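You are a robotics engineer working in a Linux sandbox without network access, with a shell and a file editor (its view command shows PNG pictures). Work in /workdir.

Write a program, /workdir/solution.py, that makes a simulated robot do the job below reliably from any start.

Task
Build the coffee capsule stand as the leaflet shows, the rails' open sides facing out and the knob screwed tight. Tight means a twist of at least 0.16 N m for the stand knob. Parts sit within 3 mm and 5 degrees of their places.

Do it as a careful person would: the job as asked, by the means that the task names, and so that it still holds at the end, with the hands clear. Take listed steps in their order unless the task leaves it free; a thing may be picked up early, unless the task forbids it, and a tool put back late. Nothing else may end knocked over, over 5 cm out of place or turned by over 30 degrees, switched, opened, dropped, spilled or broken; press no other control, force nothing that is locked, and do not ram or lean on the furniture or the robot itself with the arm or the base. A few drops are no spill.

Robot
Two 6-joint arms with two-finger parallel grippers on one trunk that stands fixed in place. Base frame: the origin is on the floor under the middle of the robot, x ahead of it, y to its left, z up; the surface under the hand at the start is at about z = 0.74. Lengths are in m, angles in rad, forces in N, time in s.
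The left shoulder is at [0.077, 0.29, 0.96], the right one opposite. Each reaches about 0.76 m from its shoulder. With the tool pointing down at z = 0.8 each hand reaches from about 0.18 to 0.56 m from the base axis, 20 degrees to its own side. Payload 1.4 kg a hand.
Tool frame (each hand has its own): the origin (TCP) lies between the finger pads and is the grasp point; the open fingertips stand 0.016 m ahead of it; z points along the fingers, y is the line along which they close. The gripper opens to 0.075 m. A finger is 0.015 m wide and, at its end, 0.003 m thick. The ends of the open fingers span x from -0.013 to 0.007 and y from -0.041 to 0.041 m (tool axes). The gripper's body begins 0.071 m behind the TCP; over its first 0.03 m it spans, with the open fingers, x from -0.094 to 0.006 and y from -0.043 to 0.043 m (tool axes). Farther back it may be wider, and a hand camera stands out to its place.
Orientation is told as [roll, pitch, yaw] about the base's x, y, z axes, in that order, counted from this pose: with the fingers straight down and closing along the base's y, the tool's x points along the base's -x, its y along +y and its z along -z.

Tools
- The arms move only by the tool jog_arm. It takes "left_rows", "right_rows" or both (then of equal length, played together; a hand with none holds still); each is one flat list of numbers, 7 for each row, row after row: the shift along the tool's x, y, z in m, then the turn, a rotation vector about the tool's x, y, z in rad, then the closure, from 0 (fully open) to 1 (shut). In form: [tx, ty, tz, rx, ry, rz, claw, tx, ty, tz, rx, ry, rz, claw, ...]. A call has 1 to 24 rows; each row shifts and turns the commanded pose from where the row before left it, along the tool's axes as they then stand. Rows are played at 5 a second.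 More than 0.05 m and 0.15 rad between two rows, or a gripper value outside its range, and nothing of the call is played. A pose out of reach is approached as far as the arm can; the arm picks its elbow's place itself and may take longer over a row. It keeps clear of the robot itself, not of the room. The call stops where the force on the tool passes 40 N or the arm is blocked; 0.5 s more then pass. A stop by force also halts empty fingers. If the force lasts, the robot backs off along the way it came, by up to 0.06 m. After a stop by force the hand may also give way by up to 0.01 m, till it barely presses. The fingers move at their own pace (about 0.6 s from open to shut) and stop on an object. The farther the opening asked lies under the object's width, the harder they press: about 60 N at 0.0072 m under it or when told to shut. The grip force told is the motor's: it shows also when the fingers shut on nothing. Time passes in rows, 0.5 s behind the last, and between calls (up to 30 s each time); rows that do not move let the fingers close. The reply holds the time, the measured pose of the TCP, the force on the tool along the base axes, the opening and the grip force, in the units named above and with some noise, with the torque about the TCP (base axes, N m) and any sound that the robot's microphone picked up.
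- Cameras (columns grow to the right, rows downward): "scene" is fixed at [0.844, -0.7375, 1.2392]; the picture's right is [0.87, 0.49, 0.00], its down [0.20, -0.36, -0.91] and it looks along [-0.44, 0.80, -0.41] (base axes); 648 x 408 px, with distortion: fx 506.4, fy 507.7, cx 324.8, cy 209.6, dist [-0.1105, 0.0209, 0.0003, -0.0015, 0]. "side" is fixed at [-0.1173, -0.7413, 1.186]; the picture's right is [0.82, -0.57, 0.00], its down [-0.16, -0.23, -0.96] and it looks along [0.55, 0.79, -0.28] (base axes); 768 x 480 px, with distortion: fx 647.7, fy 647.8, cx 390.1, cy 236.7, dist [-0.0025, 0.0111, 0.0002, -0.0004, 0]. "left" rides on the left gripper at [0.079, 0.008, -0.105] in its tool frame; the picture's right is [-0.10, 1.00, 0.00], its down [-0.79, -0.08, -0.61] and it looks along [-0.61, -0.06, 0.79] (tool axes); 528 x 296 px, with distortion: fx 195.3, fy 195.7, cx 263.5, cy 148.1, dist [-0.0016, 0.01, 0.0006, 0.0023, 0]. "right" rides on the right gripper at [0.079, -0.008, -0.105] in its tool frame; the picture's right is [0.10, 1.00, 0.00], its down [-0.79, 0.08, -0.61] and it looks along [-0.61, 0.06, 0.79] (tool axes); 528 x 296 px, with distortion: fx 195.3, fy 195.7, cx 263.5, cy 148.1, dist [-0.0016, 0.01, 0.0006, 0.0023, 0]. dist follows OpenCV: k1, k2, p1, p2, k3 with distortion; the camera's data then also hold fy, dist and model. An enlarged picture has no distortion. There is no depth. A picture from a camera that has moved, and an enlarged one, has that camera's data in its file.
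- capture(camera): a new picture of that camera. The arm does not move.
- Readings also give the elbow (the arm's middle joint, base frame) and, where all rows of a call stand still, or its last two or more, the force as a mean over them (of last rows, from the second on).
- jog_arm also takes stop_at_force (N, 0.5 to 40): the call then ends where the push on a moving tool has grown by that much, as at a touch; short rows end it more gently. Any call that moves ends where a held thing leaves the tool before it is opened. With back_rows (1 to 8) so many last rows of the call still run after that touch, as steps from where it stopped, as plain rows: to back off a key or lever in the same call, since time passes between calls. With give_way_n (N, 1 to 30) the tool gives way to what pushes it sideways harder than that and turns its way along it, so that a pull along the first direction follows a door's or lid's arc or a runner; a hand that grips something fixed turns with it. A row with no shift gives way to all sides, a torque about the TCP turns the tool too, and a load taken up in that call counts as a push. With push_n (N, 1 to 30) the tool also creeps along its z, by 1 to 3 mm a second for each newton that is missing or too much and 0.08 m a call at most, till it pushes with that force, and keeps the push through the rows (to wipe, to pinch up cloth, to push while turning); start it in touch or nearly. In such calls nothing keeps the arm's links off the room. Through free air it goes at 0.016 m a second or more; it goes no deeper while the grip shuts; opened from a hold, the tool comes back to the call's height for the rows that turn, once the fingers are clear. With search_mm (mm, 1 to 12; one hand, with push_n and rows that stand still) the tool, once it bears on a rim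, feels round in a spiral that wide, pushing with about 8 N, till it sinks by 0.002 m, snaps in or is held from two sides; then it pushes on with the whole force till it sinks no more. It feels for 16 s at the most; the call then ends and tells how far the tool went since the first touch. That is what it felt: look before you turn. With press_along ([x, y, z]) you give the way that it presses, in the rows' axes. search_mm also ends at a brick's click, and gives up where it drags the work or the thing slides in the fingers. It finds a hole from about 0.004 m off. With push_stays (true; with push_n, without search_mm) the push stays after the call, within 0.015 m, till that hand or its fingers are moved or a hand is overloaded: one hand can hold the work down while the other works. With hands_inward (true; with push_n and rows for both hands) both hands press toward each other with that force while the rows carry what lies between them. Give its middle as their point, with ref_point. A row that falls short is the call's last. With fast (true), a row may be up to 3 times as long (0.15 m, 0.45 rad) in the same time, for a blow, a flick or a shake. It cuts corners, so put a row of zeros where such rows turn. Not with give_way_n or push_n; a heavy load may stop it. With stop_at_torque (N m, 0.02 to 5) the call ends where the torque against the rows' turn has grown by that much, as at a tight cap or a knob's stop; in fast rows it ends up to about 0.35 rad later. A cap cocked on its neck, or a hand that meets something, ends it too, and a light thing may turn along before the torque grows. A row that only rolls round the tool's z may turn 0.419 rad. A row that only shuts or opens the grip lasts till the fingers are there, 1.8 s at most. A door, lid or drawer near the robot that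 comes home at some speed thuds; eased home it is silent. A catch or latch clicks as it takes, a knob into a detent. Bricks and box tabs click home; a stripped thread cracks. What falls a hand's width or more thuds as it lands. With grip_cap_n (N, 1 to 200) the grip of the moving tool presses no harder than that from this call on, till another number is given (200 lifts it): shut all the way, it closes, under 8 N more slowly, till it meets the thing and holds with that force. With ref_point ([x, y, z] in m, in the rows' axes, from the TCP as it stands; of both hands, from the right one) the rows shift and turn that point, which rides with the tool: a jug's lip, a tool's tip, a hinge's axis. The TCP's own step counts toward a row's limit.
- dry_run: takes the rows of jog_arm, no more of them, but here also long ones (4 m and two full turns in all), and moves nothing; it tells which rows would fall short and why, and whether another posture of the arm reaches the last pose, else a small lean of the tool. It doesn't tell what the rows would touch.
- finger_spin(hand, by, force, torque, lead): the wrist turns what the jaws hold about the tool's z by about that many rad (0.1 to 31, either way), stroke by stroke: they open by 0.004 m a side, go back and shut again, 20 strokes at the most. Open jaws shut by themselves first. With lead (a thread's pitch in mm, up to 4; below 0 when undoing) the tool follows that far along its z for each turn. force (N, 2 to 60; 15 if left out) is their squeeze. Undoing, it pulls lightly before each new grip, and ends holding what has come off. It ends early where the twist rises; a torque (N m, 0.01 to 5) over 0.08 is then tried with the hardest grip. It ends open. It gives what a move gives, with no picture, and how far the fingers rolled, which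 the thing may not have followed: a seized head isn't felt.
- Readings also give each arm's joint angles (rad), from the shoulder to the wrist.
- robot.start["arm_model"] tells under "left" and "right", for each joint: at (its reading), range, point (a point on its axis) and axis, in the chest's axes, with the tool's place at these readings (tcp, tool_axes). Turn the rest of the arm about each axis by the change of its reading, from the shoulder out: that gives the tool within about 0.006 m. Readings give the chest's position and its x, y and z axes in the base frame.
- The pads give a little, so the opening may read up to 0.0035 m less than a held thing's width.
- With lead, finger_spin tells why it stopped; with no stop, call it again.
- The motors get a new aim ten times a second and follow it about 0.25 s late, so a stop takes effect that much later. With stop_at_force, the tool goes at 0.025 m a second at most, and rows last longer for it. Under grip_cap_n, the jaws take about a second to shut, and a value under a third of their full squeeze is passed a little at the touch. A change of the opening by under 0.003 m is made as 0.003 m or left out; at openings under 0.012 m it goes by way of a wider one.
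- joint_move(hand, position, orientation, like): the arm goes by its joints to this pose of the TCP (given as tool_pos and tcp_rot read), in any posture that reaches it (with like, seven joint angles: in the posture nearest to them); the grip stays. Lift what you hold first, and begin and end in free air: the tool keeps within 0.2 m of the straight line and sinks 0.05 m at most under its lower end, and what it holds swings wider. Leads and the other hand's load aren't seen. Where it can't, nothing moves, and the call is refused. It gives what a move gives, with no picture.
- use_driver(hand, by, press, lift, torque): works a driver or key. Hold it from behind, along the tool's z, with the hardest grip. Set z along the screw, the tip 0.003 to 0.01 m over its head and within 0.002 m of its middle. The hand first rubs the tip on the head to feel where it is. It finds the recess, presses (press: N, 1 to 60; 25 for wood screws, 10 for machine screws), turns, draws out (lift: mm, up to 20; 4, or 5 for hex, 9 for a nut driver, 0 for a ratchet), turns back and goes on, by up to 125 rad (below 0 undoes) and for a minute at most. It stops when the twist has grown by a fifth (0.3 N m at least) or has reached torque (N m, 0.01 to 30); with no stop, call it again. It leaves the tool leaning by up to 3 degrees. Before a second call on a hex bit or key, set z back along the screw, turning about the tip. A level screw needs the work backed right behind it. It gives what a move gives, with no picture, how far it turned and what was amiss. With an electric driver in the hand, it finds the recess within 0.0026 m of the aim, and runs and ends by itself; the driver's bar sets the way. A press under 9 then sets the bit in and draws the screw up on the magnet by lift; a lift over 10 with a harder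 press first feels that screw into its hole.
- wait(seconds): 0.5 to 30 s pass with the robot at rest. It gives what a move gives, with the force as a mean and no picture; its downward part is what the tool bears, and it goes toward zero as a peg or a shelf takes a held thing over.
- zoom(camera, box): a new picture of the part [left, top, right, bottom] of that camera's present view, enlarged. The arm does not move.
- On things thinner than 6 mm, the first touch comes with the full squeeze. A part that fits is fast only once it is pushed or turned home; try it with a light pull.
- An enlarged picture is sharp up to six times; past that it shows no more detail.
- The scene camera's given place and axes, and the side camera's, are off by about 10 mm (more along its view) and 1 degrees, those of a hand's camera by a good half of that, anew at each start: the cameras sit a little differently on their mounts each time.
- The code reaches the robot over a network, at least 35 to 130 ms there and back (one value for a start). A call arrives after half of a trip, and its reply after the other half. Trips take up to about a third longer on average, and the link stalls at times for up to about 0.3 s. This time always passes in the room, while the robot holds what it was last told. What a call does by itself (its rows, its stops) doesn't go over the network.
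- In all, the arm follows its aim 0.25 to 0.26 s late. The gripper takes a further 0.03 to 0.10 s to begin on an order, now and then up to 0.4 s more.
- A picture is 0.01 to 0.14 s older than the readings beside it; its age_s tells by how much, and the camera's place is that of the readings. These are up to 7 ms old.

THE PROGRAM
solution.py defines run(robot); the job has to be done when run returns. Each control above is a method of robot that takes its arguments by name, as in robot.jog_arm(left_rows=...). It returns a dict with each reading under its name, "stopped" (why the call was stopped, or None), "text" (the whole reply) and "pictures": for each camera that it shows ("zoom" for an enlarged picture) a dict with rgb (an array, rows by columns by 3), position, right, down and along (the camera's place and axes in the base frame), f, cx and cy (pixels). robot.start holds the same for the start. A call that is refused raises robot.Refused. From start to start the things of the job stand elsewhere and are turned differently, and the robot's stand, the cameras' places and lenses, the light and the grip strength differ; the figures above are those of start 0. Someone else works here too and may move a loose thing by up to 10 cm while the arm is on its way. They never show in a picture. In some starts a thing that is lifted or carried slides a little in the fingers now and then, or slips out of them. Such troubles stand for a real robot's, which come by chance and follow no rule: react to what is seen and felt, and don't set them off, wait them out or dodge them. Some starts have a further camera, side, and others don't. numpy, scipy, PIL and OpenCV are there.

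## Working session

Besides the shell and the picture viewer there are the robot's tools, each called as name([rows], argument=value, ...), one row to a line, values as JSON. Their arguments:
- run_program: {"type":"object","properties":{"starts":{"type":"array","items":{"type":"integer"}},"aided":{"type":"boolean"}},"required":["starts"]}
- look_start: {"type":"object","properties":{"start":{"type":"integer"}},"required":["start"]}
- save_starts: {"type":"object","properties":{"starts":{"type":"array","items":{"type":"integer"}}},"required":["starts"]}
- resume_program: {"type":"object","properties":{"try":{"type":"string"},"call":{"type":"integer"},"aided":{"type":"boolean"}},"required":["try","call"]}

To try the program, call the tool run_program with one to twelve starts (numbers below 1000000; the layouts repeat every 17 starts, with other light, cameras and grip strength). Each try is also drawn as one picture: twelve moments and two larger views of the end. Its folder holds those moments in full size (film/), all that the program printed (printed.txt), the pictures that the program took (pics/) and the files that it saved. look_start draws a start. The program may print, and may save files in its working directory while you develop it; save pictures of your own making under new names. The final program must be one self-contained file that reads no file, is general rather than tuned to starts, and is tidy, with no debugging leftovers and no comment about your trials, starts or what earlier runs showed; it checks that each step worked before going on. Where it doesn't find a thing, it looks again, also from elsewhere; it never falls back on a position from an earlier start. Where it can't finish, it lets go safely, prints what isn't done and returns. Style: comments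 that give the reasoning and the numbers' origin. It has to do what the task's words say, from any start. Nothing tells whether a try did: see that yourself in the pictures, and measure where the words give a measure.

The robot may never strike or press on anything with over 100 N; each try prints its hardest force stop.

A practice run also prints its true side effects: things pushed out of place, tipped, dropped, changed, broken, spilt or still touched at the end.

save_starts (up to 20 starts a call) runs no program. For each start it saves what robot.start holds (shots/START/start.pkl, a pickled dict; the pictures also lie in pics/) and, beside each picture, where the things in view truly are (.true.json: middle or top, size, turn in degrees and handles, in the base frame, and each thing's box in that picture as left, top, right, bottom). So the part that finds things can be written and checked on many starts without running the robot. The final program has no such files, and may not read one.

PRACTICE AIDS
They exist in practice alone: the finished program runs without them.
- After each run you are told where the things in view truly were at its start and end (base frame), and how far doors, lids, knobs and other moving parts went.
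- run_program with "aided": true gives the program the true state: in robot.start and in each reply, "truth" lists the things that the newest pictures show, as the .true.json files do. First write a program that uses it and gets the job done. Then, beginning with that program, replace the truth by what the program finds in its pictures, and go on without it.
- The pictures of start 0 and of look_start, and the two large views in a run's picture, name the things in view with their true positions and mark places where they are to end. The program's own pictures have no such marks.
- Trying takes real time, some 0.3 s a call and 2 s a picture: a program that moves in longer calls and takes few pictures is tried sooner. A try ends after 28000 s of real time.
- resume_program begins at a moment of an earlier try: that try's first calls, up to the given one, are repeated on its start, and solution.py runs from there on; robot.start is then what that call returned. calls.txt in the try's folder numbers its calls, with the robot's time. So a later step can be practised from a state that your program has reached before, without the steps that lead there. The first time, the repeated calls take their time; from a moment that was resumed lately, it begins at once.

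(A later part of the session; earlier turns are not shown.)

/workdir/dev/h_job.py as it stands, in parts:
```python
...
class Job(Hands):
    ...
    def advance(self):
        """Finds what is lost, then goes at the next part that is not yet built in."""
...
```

```bash
cd /workdir; cat > lg2 <<'E'
#!/bin/bash
# lg2 BATCH : events only
for d in /workdir/runs/$1*; do echo "== $(basename $d) $(grep -c wriggle $d/log.txt) $(grep -o '^\[[0-9]*\] inspect [a-z]*' $d/log.txt | awk '{printf "%s%s ", substr($3,1,2), $1}' | tr -d '[]')"; grep -i "TROUBLE\|tighten\|stand_up\|shove\|swivel\|DROP\|built\|Stopped\|ABORT\|^   \[\|NOT FOUND\|sits.*False" $d/log.txt | sed 's/  */ /g;s/<advance.*//' | cut -c1-${2:-130} | uniq | head -${3:-22}; grep -i "error\|Traceback" $d/printed.txt | head -3; done
E
chmod +x lg2; ./lg2 017
```

```text
== 017_start34 0 be87 bl131 ra180 st231 st266 ra324 ra472 ra556 ra600 st619 st670 kn969 
 [126] heard: thud
[225] sits rail False [14.3 -2.3 11.1 -0.4 1.2 21.1]
[225] TROUBLE the rail is not in its seat inspect<mount
 [259] stopped in row 6 (right hand): the held thing left the tool; the commanded pose is now the measured one
[259] TROUBLE the right arm stopped: stopped in row 6 (right hand): the held thing left the tool; the commanded pose is now the me
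Trying again: the right arm stopped: stopped in row 6 (right hand): the held thing left the tool; the commanded pose is now the me
[408] swivel lean 37 pad [-4. -0. 41.2] 
[512] swivel lean 39 pad [-8. -0. 41.8] (3s)
[619] stand_up . (2s)
[664] sits rail False [-2. 7.2 -0.5 -7.2 -2. -0. ]
[664] TROUBLE the rail is not in its seat inspect<mount
[962] tighten True 0.33 friction 0.05 
The stand is built; the knob took 0.33 N m.
== 017_start39 0 be114 bl163 st220 st331 ra489 ra532 ra646 ra690 st708 cr803 kn1071 
[216] TROUBLE the rail is not in its seat inspect<mount
[325] TROUBLE the rail is not in its seat inspect<mount
[598] swivel lean 33 pad [ 8.1 -0.2 49.9] (2s)
[708] stand_up . (2s)
[1064] tighten True 0.28 friction 0.05 
The stand is built; the knob took 0.28 N m.
== 017_start45 0 be84 bl137 ra186 ra269 ra319 ra359 st379 cr425 kn669 
[379] stand_up . (2s)
[662] tighten True 0.29 friction 0.05 
The stand is built; the knob took 0.29 N m.
== 017_start50 0 be117 bl158 ra202 ra250 ra292 st339 ra386 st405 cr449 kn694 
 [50] the right forearm leant on something, up to 4 N
 [51] the right forearm leant on something, up to 6 N
 [52] the right forearm leant on something, up to 4 N
 [53] the right forearm leant on something, up to 6 N
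 [54] the right forearm leant on something, up to 7 N
 [55] the right forearm leant on something, up to 5 N
 [56] the right forearm leant on something, up to 5 N
 [57] the right forearm leant on something, up to 6 N
 [58] the right forearm leant on something, up to 6 N
 [59] the right forearm leant on something, up to 7 N
 [60] the right forearm leant on something, up to 6 N
 [61] the right forearm leant on something, up to 5 N
 [153] heard: thud
[307] TROUBLE the rail has slid too far in the fingers line_up<insert<mount
[405] stand_up . (2s)
[688] tighten True 0.21 friction 0.06 
 [689] right hand out of reach, approached as far as the arm can: row 2 (row 2: the arm can't take that pose from this posture; sh
The stand is built; the knob took 0.21 N m.
```

```bash
cd /workdir; cat > rng <<'E'
#!/bin/bash
awk -F'[][]' -v a=$2 -v b=$3 '$2+0>=a && $2+0<=b' /workdir/runs/$1/log.txt | sed 's/  */ /g;s/\[ /[/g;s/board:100 //' | cut -c1-${4:-140}
E
chmod +x rng; ./rng 017_start34 180 225; echo; ./rng 017_start39 163 214 | grep -v "^ \[1[67]"; python3 -c "
import cv2,numpy as np,glob
f=sorted(glob.glob('runs/017_start34/d/02[01]*.png'))[-1:]+['runs/017_start34/d/0225.png']+sorted(glob.glob('runs/017_start39/d/020*.png'))[-1:]
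cv2.imwrite('v/a.png',np.vstack([cv2.imread(x) for x in f]))"
```

```text
 [180] look r 0.2/0.0 foot:86(0.1/0.0) black:95(0.0/0.1) rail:92(3.8/3.3)
[180] sits rail True [0.7 1.3 -0.6 -0.1 -0.1 -0.1]
[180] inspect rail [412.7 -4.5 843.9] tilt 2.9 yaw -8 
[180] plan rail right lean 40 z 22 from 0 to slot 82 
 [184] look r 1.4/0.1 rail:91(0.5/0.7)
 [187] look r 0.8/0.2 rail:95(0.3/1.3)
[191] grasp r lead [0.5 0.5 -1.1] gap 51.9 off [1.5 0.8 0.6 -0.3 -0.3 -0.5] 
 [194] look r 1.0/0.2 *rail:95(1.2/1.1)
 [197] look r 1.9/0.4 foot:81(0.5/0.0) black:99(0.0/0.2) rail:96 *rail:93(0.3/0.6)
 [202] look r 0.2/0.1 foot:78(0.3/0.0) black:99(0.0/0.1) rail:95 *rail:94(0.0/0.2)
[212] lower 1.9 r lead [2.2 1.6 -9.2] gap 51.9 
 [214] look r 1.2/0.0 foot:88(0.1/0.0) black:93(0.1/1.7) rail:93 *rail:95(0.7/1.1)
[216] turn_carousel -91 r lead [-0.4 0.4 -2.3] gap 51.9 
 [223] look r 0.7/0.2 board:97 foot:88(0.1/0.0) black:98(0.3/3.8) rail:98 rail:31
 [225] look r 0.2/0.0 board:98 foot:87(0.1/0.0) black:98(0.0/0.3) rail:91(0.4/0.9) rail:57(15.4/21.7)
 [225] look r 0.1/0.0 board:98 foot:88(0.0/0.0) black:98(0.0/0.3) rail:95(0.2/0.6) rail:50(17.7/50.5)
 [225] look r 0.0/0.0 board:97 foot:85(0.0/0.0) black:98(0.0/0.2) rail:92(0.2/0.7) rail:56(19.3/58.0)
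[225] sits rail True [-0.3 -0. -0.3 -0.4 0.1 0.8]
[225] sits rail False [14.3 -2.3 11.1 -0.4 1.2 21.1]
[225] TROUBLE the rail is not in its seat inspect<mount<advance<build

[163] sits black disc True [-0.1 0.3 0.4 0. 0.1 -29.8]
[163] inspect black disc [465.1 7.3 777. ] tilt 0.1 yaw -35 
[163] plan rail right lean 35 z 22 from 0 to slot 55 
[176] grasp r lead [0.7 0. -0. ] gap 51.9 off [1. 0.8 0.4 -0. -0.4 -0.4] 
 [182] look r 0.8/0.3 foot:83(0.6/0.0) black:99(0.1/0.6) *rail:92(28.7/8.0)
 [186] look r 1.1/0.2 foot:85(0.8/0.0) black:98(0.0/0.3) *rail:93(0.2/1.0)
 [192] look r 0.5/0.2 foot:75(0.4/0.0) black:97(0.0/0.1) *rail:92(0.1/0.1)
[203] lower 1.9 r lead [-2.6 -2.1 -8.1] gap 52.1 
 [205] look r 1.2/0.3 foot:76(0.9/0.0) black:97(0.1/3.5) *rail:93(4.3/4.5)
[207] turn_carousel -64 r lead [-0.6 0.7 -2.3] gap 52.1 
 [214] look r 0.3/0.1 foot:88(0.7/0.0) black:92(0.9/0.9) rail:38
```

View /workdir/v/a.png

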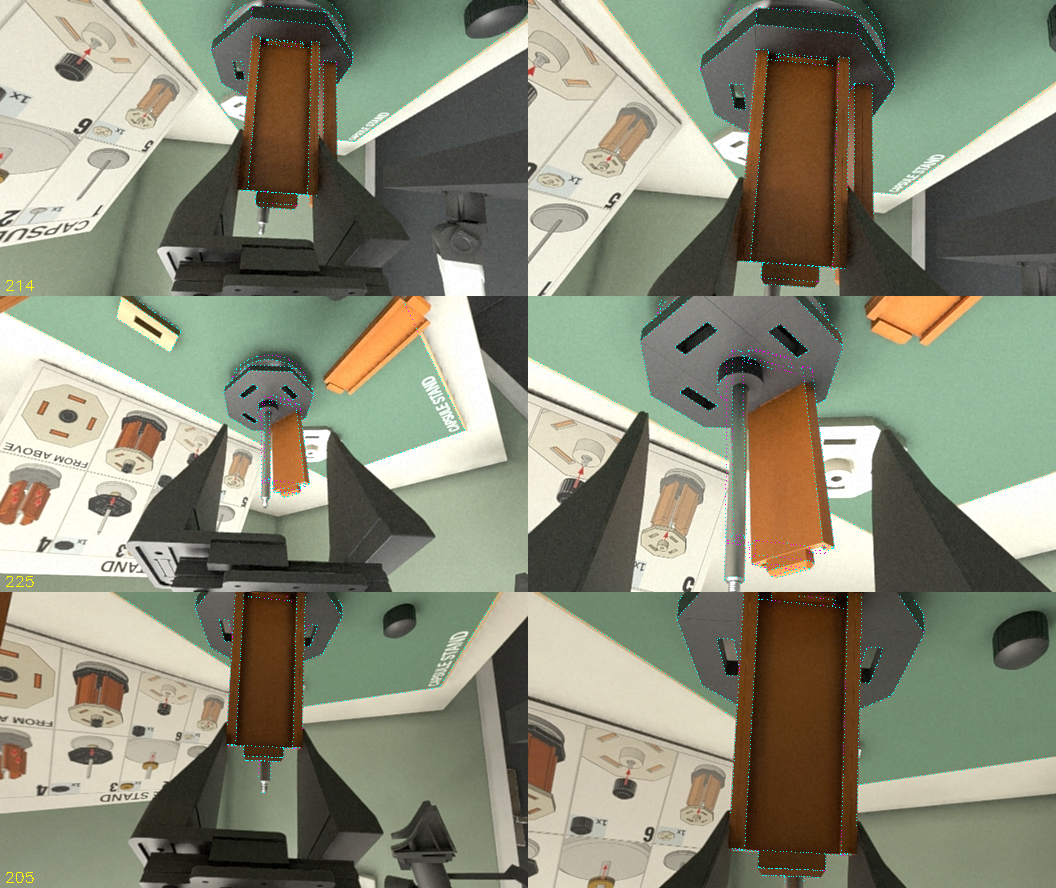

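```bash
cd /workdir && wc -l dev/*.py && cat dev/h_job.py
```

```text
    79 dev/a_geom.py
   224 dev/b_shapes.py
   257 dev/c_vision.py
   276 dev/d_arm.py
   110 dev/dbg.py
    47 dev/drop.py
    86 dev/dry.py
    33 dev/drydrop.py
   238 dev/e_bench.py
     8 dev/ed.py
   220 dev/f_find.py
   435 dev/g_hands.py
   428 dev/h_job.py
    30 dev/k0.py
    31 dev/rep.py
    17 dev/show.py
    61 dev/t1.py
    11 dev/t10.py
    23 dev/t11.py
    13 dev/t12.py
    18 dev/t13.py
    16 dev/t14.py
    11 dev/t15.py
     5 dev/t16.py
    63 dev/t2.py
    16 dev/t3.py
    45 dev/t4.py
    17 dev/t5.py
    11 dev/t6.py
    19 dev/t7.py
    40 dev/t8.py
     9 dev/t9.py
    39 dev/x1.py
    14 dev/x2.py
    28 dev/x3.py
    25 dev/x4.py
    29 dev/xs.py
  3032 total


# ---------------------------------------------------------------------------
# The job, in the leaflet's order
# ---------------------------------------------------------------------------

RUNNING_GRIP = 18       # N; the knob slips in it at about 0.2 N m, which spares the thread
TIGHT = 0.16            # N m, from the task
ENOUGH = 1.3 * TIGHT    # as measured, which is uncertain by about 0.03 N m


class Job(Hands):
    def __init__(self, robot):
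        super().__init__(robot)
        self.twist, self.at_hand = 0.0, None

    def seats(self, part):
        """Where the part may go. A rail's open side, its -x, faces away from the rod."""
        if part in self.rails:
            slots = [Body("slot", None, frame(R=R) @ frame([-SLOT_RADIUS, 0, PLATE + RAIL_HALF]), self.black)
                     for R in turned(0, 90)]
            return [s for s in slots if not any(r.seat and norm(r.place - s.place) < 0.02 for r in self.rails)]
        height = {self.ring: RING_SEAT, self.black: BLACK_SEAT, self.cream: CREAM_SEAT, self.knob: KNOB_START}[part]
        if part is self.cream:
            return [Body("seat", None, upright(height * UP, bearing_of(self.black.local[:3, 0]) + k * np.pi / 2),
                         self.foot) for k in range(4)]
        return [Body("seat", None, frame(height * UP, R), self.foot) for R in turned(0, 30)]

    def sits_in(self, part, seat):
        """Within the task's 3 mm and 5 degrees, less a margin for the measurement.

        A rail may still lean in its slot, till the cream disc is due.
        """
        miss = offset(seat.pose, part.pose)
        if part is self.knob:
            return self.on_rod(part) and (miss[2] < -1 * MM or tilt_of(part.pose) < 4.5 * DEG)
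        if part in self.rails and not self.cream.seat:
            shoulders = -RAIL_HALF * UP
            return norm(apply(part.pose, shoulders) - apply(seat.pose, shoulders)) < 3.5 * MM and norm(miss[3:]) < 12 * DEG
        if self.on_rod(part):
            miss[:2] = 0
        if part in (self.ring, self.black):
            miss[3:] = tilt_of(part.pose), 0, 0
        return norm(miss[:3]) < 2.5 * MM and norm(miss[3:]) < 4.5 * DEG

    def build_in(self, part):
        """Counts the part as built in, if it is in one of its seats."""
        part.seat = None
        seat = next((s for s in self.seats(part) if self.sits_in(part, s)), None)
        if seat:
            self.suppose(part, seat)
        else:
            part.put(part.pose)
        return seat is not None

    def suppose(self, part, seat):
        """Takes the part to be right in the seat, but for the play that it has there."""
        part.put(part.pose, seat.parent)
        part.seat = seat
        if part is self.knob:
            part.local = frame(part.local[2, 3] * UP)
        elif part not in self.rails:
            part.local = frame(seat.local[:3, 3], part.local[:3, :3])
        elif not self.leans(part):
            part.local = seat.local

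    def leans(self, rail):
        return abs(rail.pose[:3, 2] @ rail.seat.pose[:3, 0]) > 2 * DEG

    def inspect(self, arm, part=None):
        """From a hand's width off, checks the stand, its rails and the part that was just let go."""
        heading, height = arm.toward(self.foot.place), 0.235 if part is self.cream or self.cream.seat else 0.175
        views = [frame(self.foot.place - back * level(heading) + height * UP, attitude(heading, 18 * DEG))
                 for back in (0.1, 0.13, 0.16, 0.2)]
        self.travel(arm, next((T for T in views if arm.slack(T) > 0.015), views[-1]))
        arm.grip(WIDE_OPEN)
        if part:
            part.seat = None
            self.suppose(part, min(self.seats(part), key=lambda s: norm(s.place - part.place)))
        if part is None or part in self.rails:
            # Loaded on one side, the black disc rocks by up to 3 degrees and takes the rails along.
            loose = {p: 3 * doubt for p, doubt in self.looseness().items()}
            try:
                self.sight(arm, self.top(), loose[self.top()], others=loose, least=0.45)
            except Trouble:
                self.foot.lose()
                raise
        checked = {rail: spread(1, 0.5, 1, 2) for rail in self.rails if rail.seat}
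        if part:
            checked[part] = spread(2 if part in self.rails else 0.2, 3, 2, 5)
        if checked:
            main = part or min(checked, key=lambda r: norm(r.place - arm.camera.place))
            closer = np.vstack([p.outline for p in (checked if main in self.rails else [main])])
            traces = self.sight(arm, main, checked[main], closer, self.looseness() | checked, least=-1)
            for p in checked:
                hidden = p is not part and sum(len(t.points) for t in traces if t.body is p) < 60
                if not (hidden or share_met(traces, p) > 0.55) or not self.build_in(p):
                    p.lose()
        for p in checked:
            if not p.seat:
                raise Trouble(f"the {p.name} is not in its seat")

    def top(self):
        """What the stand is best told by."""
        return next((disc for disc in (self.cream, self.black) if disc.seat), self.foot)

    def find_stand(self):
        top = self.top()
        probe, local = Part(top.name, top.shape, top.colour, top.rests), frame() if top is self.foot else top.local
        probe.last_pose = (self.board.pose if self.foot.last_pose is None else self.foot.last_pose) @ local
        if not self.search(probe, self.busy, height=local[2, 3]):
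            raise Hopeless("the stand is nowhere to be seen")
        self.foot.put(upright([*probe.place[:2], BOARD_Z], bearing_of((probe.pose @ inv(local))[:3, 0])))
        loose = self.looseness() | {self.foot: spread(3, 0.01, 0.01, 0.01)}
        self.sight(self.busy, top, loose[top], others=loose, least=0.45)

    def arc(self, T, angle):
        """Poses that take T round the rod."""
        rod = self.foot.place
        return [upright(rod, a) @ frame(-rod) @ T for a in np.linspace(0, angle, int(abs(angle) / 0.125) + 2)[1:]]

    def sweep(self, slot):
        """How far to turn a rail in that slot, so that the next slot, a quarter turn on, faces the right arm."""
        return wrap(self.right.toward(self.foot.place) - 45 * DEG - bearing_of(slot.pose[:3, 0]))

    def turn_carousel(self, arm, angle):
        """The black disc runs on its bearing, so a rail in its slot serves as a crank."""
        arm.relax()
        arm.move(*self.arc(raised(arm.pose, -2 * MM), angle))
        self.black.local = upright((0, 0, 0), angle) @ self.black.local

    def bring_slot_round(self):
        """Takes a rail that is already in and turns the carousel on by it, as far as a hand can."""
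        for angle, rail in itertools.product(np.array([-70, -45, -25]) * DEG, [r for r in self.rails if r.seat]):
            plan = self.plan(rail, [rail], 0, lambda start: self.arc(start.pose, angle))
            if plan:
                arm, hold, _ = plan
                self.grasp(arm, rail, hold)
                self.turn_carousel(arm, angle)
                self.let_go(arm)
                self.rise(arm)
                return self.inspect(arm, rail)
        raise Trouble("no free slot can be reached")

    def stand_up(self, rail):
        """The fingers go down astride the rod and open against the tabs of two opposite rails."""
        options = []
        for arm, side, askew, lean in itertools.product(self.arms, (-90, 90), (-15, 0, 15), range(25, 56, 5)):
            R = attitude(bearing_of(rail.pose[:3, 0]) + (side + askew) * DEG, lean * DEG)
            T = frame(self.foot.place + (CREAM_SEAT + 6 * MM) * UP - R @ PAD, R)
            options.append((self.strain(arm, raised(T, 0.05)) + abs(askew) / 15, arm, T))
        cost, arm, T = min(options, key=lambda option: option[0])
        if cost == np.inf:
            return self.bring_slot_round()
        arm.grip(18)        # 4 mm off the rod, and as much off a leaning rail
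        self.travel(arm, raised(T, 0.05))
        for height in (0.04, 0.018):
            loose = self.looseness()
            self.sight(arm, self.foot, loose[self.foot], others=loose, least=0.3)
            arm.settle(raised(T, height), across=1 * MM, height=3 * MM)
            arm.shift(-0.02 * UP)
        arm.settle(T, across=1.5 * MM)
        arm.grip(63)        # the backs of the fingers end 1 mm short of upright rails
        self.rise(arm, 0.05)
        self.inspect(arm)

    def mount(self, part):
        """One try at getting the part from where it lies into its seat."""
        part.last_pose = part.pose
        goals, depth = self.seats(part), TAB
        if part in (self.ring, self.black):
            # These two are on the rod once they are past its shoulder, 10 mm under its top.
            for goal in goals:
                goal.local[2, 3] = ROD_TOP - 0.018
        if part not in self.rails:
            depth = ROD_TOP - goals[0].local[2, 3]
        rise = depth + 0.02
        sweeping = (part in self.rails and len(goals) > 1
                    and self.plan(part, goals, rise, lambda slot: self.arc(slot.pose, self.sweep(slot))))
        plan = sweeping or self.plan(part, goals, rise)
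        if not plan:
            return self.make_reachable(part)
        arm, hold, goal = plan
        self.grasp(arm, part, hold)
        self.carry(arm, raised(goal.pose, rise))
        if part is self.knob:
            self.start_thread(arm, goal, depth)
            return self.screw(arm)
        sag = self.insert(arm, goal, depth)
        if sweeping:
            self.turn_carousel(arm, self.sweep(goal))
        if part in (self.ring, self.black):
            self.slide_down(arm, sag)
        else:
            self.let_go(arm)
        self.rise(arm)
        self.inspect(arm, part)

    def slide_down(self, arm, sag):
        """Leads the part down till the rod nears the gripper's body, 73 mm behind the pads.

        From there the rod guides it to its seat.
        """
        part = arm.load
        height = ROD_TOP - part.grip[2] - min(0.07 / np.cos(lean_of(arm.pose)), 0.1)
        yaw = bearing_of(part.pose[:3, 0])
        while height < ROD_TOP - 0.02:
            goal = upright(self.foot.place + height * UP, yaw)
            T = goal @ inv(part.local)
            if arm.slack(T) > 0.005 and self.clearance(arm, T, [part, self.foot], part.width + TAKE_GAP) > 6 * MM:
                self.lower(arm, goal, sag, 0.012)
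                break
            height += 0.005
        self.let_go(arm, TAKE_GAP)
        part.put(upright(part.place, yaw))

    def in_holder(self, part):
        return (part in self.rails and tilt_of(part.pose) < 10 * DEG
                and any(norm((part.place - holder.place)[:2]) < 8 * MM for holder in self.holders))

    def takeable(self, part):
        return part.known and bool(self.picks(part, self.working_holds(part)) if self.in_holder(part)
                                   else self.makeshift_picks(part))

    def make_reachable(self, part):
        """No one hold serves both ends, so either the part or its seat has to be moved first."""
        part.failures += 1
        if self.in_holder(part) and self.takeable(part):
            return self.bring_slot_round()
        picks = self.makeshift_picks(part)
        if not picks:
            return self.shove(part)
        _, arm, hold = picks[0]
        self.grasp(arm, part, hold)
        self.put_aside(arm)
        if tilt_of(part.pose) > 5 * DEG:
            part.lose()

    # -- the knob --

    def knob_grip(self, heading, lean):
        return frame([*self.foot.place[:2], self.knob.place[2]]) @ hold_on(self.knob, heading, lean)

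    def stroke_for(self, arm):
        """(half the stroke, lean): the widest turn about the rod that the leaning hand can make.

        An upright hand, which finger_spin would need, seldom reaches the top of the rod.
        """
        middle = arm.toward(self.foot.place)
        away = [self.knob, self.foot, self.cream, self.other(arm).hand, self.other(arm).wrist]
        for half, lean in itertools.product(np.arange(55, 14, -5) * DEG, np.array([35, 40, 45, 50]) * DEG):
            ends = [self.knob_grip(middle + k * half, lean) for k in (-1, 0, 1)]
            if all(arm.slack(T) > 0.02 and self.clearance(arm, T, away) > 0.008 for T in ends):
                return half, lean
        return 0, 0

    def twist_read(self, arm):
        """The torque against a clockwise turn, with the wrist's own friction in it."""
        return float(arm.value("torque")[2])

    def sight_knob(self, arm):
        self.sight(arm, self.knob, spread(0.2, 1, 0.5, 0.01), others=self.looseness())

    def leave_knob(self, arm):
        self.let_go(arm, 12)
        self.knob.put(frame([*self.foot.place[:2], self.knob.place[2]]), self.foot)

    def start_thread(self, arm, goal, depth):
        """Sets the knob on the stud and turns it in the same grip, till it withstands a light pull."""
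        for _ in range(3):
            self.insert(arm, goal, depth)
            T = frame([*self.foot.place[:2], self.knob.place[2]], goal.pose[:3, :3]) @ inv(self.knob.local)
            way = [T, *itertools.takewhile(lambda T: arm.slack(T) > 0.01, self.arc(T, -60 * DEG))]
            arm.move(*[arm.linkage.pressing(T, 1.5) for T in way])
            arm.move(arm.linkage.pressing(way[-1], -2.5))
            caught = self.knob.place[2] < BOARD_Z + ROD_TOP + 1 * MM
            if caught:
                self.leave_knob(arm)
                return self.rise(arm)
            arm.move(raised(T, 0.015))
        raise Trouble("the knob's thread does not catch")

    def screw(self, arm):
        """Runs the knob down stroke by stroke, about six turns of a 1 mm thread, then tightens it."""
        arm = max(self.arms, key=lambda a: (self.stroke_for(a)[0], -self.stroke_for(a)[1], a is arm))
        (half, lean), middle = self.stroke_for(arm), arm.toward(self.foot.place)
        if not half:
            raise Trouble("no hand can turn the knob")
        arm.grip(self.knob.width + 12)
        self.travel(arm, raised(self.knob_grip(middle, lean), 0.025))
        # A look at both ends of the stroke, so that the hand circles the rod without pulling at it.
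        for turn, height in ((0, 0.025), (0, 0), (-half, 0)):
            arm.move(*self.arc(raised(self.knob_grip(middle, lean), height), turn), speed=0.06)
            self.sight_knob(arm)
        heights, running = [], []
        while len(heights) < 9 or heights[-9] - heights[-1] > 0.5 * MM:
            arm.move(*self.arc(self.knob_grip(heading_of(arm.pose), lean), wrap(middle + half - heading_of(arm.pose))))
            self.sight_knob(arm)
            heights.append(self.knob.local[2, 3])
            arm.settle(self.knob_grip(middle + half, lean), across=1 * MM)
            self.close_on(arm, self.knob, RUNNING_GRIP)
            # Near the seat the stroke goes in pieces, to end soon after the twist has risen.
            near = heights[-1] < KNOB_SEAT + 1.2 * MM
            way = [arm.linkage.pressing(T, 0.7) for T in self.arc(self.knob_grip(middle + half, lean), -2 * half)]
            for piece in np.array_split(way, min(8, len(way)) if near else 1):
                arm.move(*piece, rest=2)
                running.append(self.twist_read(arm))
                if near and running[-1] > 0.14 and self.tighten(arm, np.clip(np.median(running), 0.04, 0.1)):
                    self.leave_knob(arm)
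                    self.rise(arm)
                    return self.inspect(arm, self.knob)
            self.leave_knob(arm)
        raise Trouble("the knob does not run down its thread")

    def tighten(self, arm, friction):
        """Winds the soft wrist up a little at a time, to nearly twice the twist asked for.

        The hand presses down meanwhile, or the foot would turn on the mat at about 0.3 N m.
        friction is what the torque read while the knob ran free.
        """
        arm.relax()
        arm.grip(0, 55)
        T, twists, wanted = arm.pose, [0.0, 0.0], 1.8 * TIGHT
        while len(twists) < 30 and min(twists[-2:]) < wanted and arm.slack(T) > 0.01:
            T = self.arc(T, -max(wanted + 0.08 - twists[-1], 0) / Linkage.STIFFNESS[-1])[-1]
            arm.move(arm.linkage.pressing(T, 4), speed=0.04, rest=3)
            twists.append(self.twist_read(arm) - friction)
        self.twist = max(min(pair) for pair in itertools.pairwise(twists))
        arm.relax()
        arm.grip(0, RUNNING_GRIP)
        return self.twist > ENOUGH

    # -- the whole --

    def to_do(self):
        return [p for p in self.parts[1:] if not p.seat or (p is self.knob and self.twist < ENOUGH)]

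    def next_part(self):
        """The rails may go in any order. One that has fallen is easier to get once the others are
        gone, so it waits, unless it lies against the stand.
        """
        def delay(rail):
            if not self.takeable(rail):
                return 3
            return 0 if self.in_holder(rail) else np.sign(norm((rail.outline - self.foot.place)[:, :2]).min() - 0.07)

        part = self.to_do()[0]
        if part in self.rails:
            return min((r for r in self.rails if not r.seat), key=lambda r: delay(r) + r.failures // 2)
        return part

    def advance(self):
        """Finds what is lost, then goes at the next part that is not yet built in."""
        if not self.foot.known:
            self.find_stand()
        # Large things first: once known, their hubs and rims can't be taken for the small ones.
        for lost in sorted(self.parts, key=lambda p: -p.shape.radius):
            if not lost.known:
                near_stand = lost.last_pose is not None and norm((lost.last_pose[:3, 3] - self.foot.place)[:2]) < 0.05
                self.search(lost, self.busy, [seat.pose for seat in self.seats(lost)[:3] if near_stand])
        part = self.at_hand = self.next_part()
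        if not part.known:
            raise Hopeless(f"the {part.name} is nowhere to be seen")
        leaning = [rail for rail in self.rails if part is self.cream and self.leans(rail)]
        if leaning:
            self.stand_up(leaning[0])
        elif not self.build_in(part):
            self.mount(part)
        elif part is self.knob:
            part.seat = None
            self.screw(self.busy)

    def empty(self, arm):
        """What is well down the rod, or on its thread, is let go there; all else is put aside."""
        part = arm.load
        if arm.holding:
            depth = {self.ring: 0.015, self.black: 0.015, self.knob: 0.002}.get(part, np.inf)
            if self.on_rod(part) and part.place[2] < BOARD_Z + ROD_TOP - depth:
                self.let_go(arm)
            else:
                with contextlib.suppress(Trouble):
                    self.put_aside(arm)
        if arm.holding:
            try:
                self.lay_down(arm)
            except Trouble:
                self.lower(arm, raised(part.pose, -0.25), arm.lead, 0.01)
            self.let_go(arm)
        if part:
            part.lose()
            arm.load = None
        self.rise(arm)

    def recover(self):
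        """Empties the hand, checks the stand and forgets the part, so that it is looked for afresh."""
        self.empty(self.busy)
        if self.at_hand in self.to_do():
            self.at_hand.failures += 1
            self.at_hand.lose()
        if self.foot.known:
            self.inspect(self.busy)

    def build(self):
        self.find_board()
        troubled = False
        for _ in range(45):
            try:
                if troubled:
                    self.recover()
                    troubled = False
                if not self.to_do():
                    return
                self.advance()
            except Trouble as trouble:
                print(f"Trying again: {trouble}.")
                troubled = True
        raise Trouble("too many tries have failed")


def run(robot):
    job = Job(robot)
    try:
        job.build()
        print(f"The stand is built; the knob took {job.twist:.2f} N m.")
    except (Trouble, Hopeless) as trouble:
        print(f"Stopped, as {trouble}. Not done: " + ", ".join(p.name for p in job.to_do()))
    for arm in job.arms:
        job.park(arm)
```

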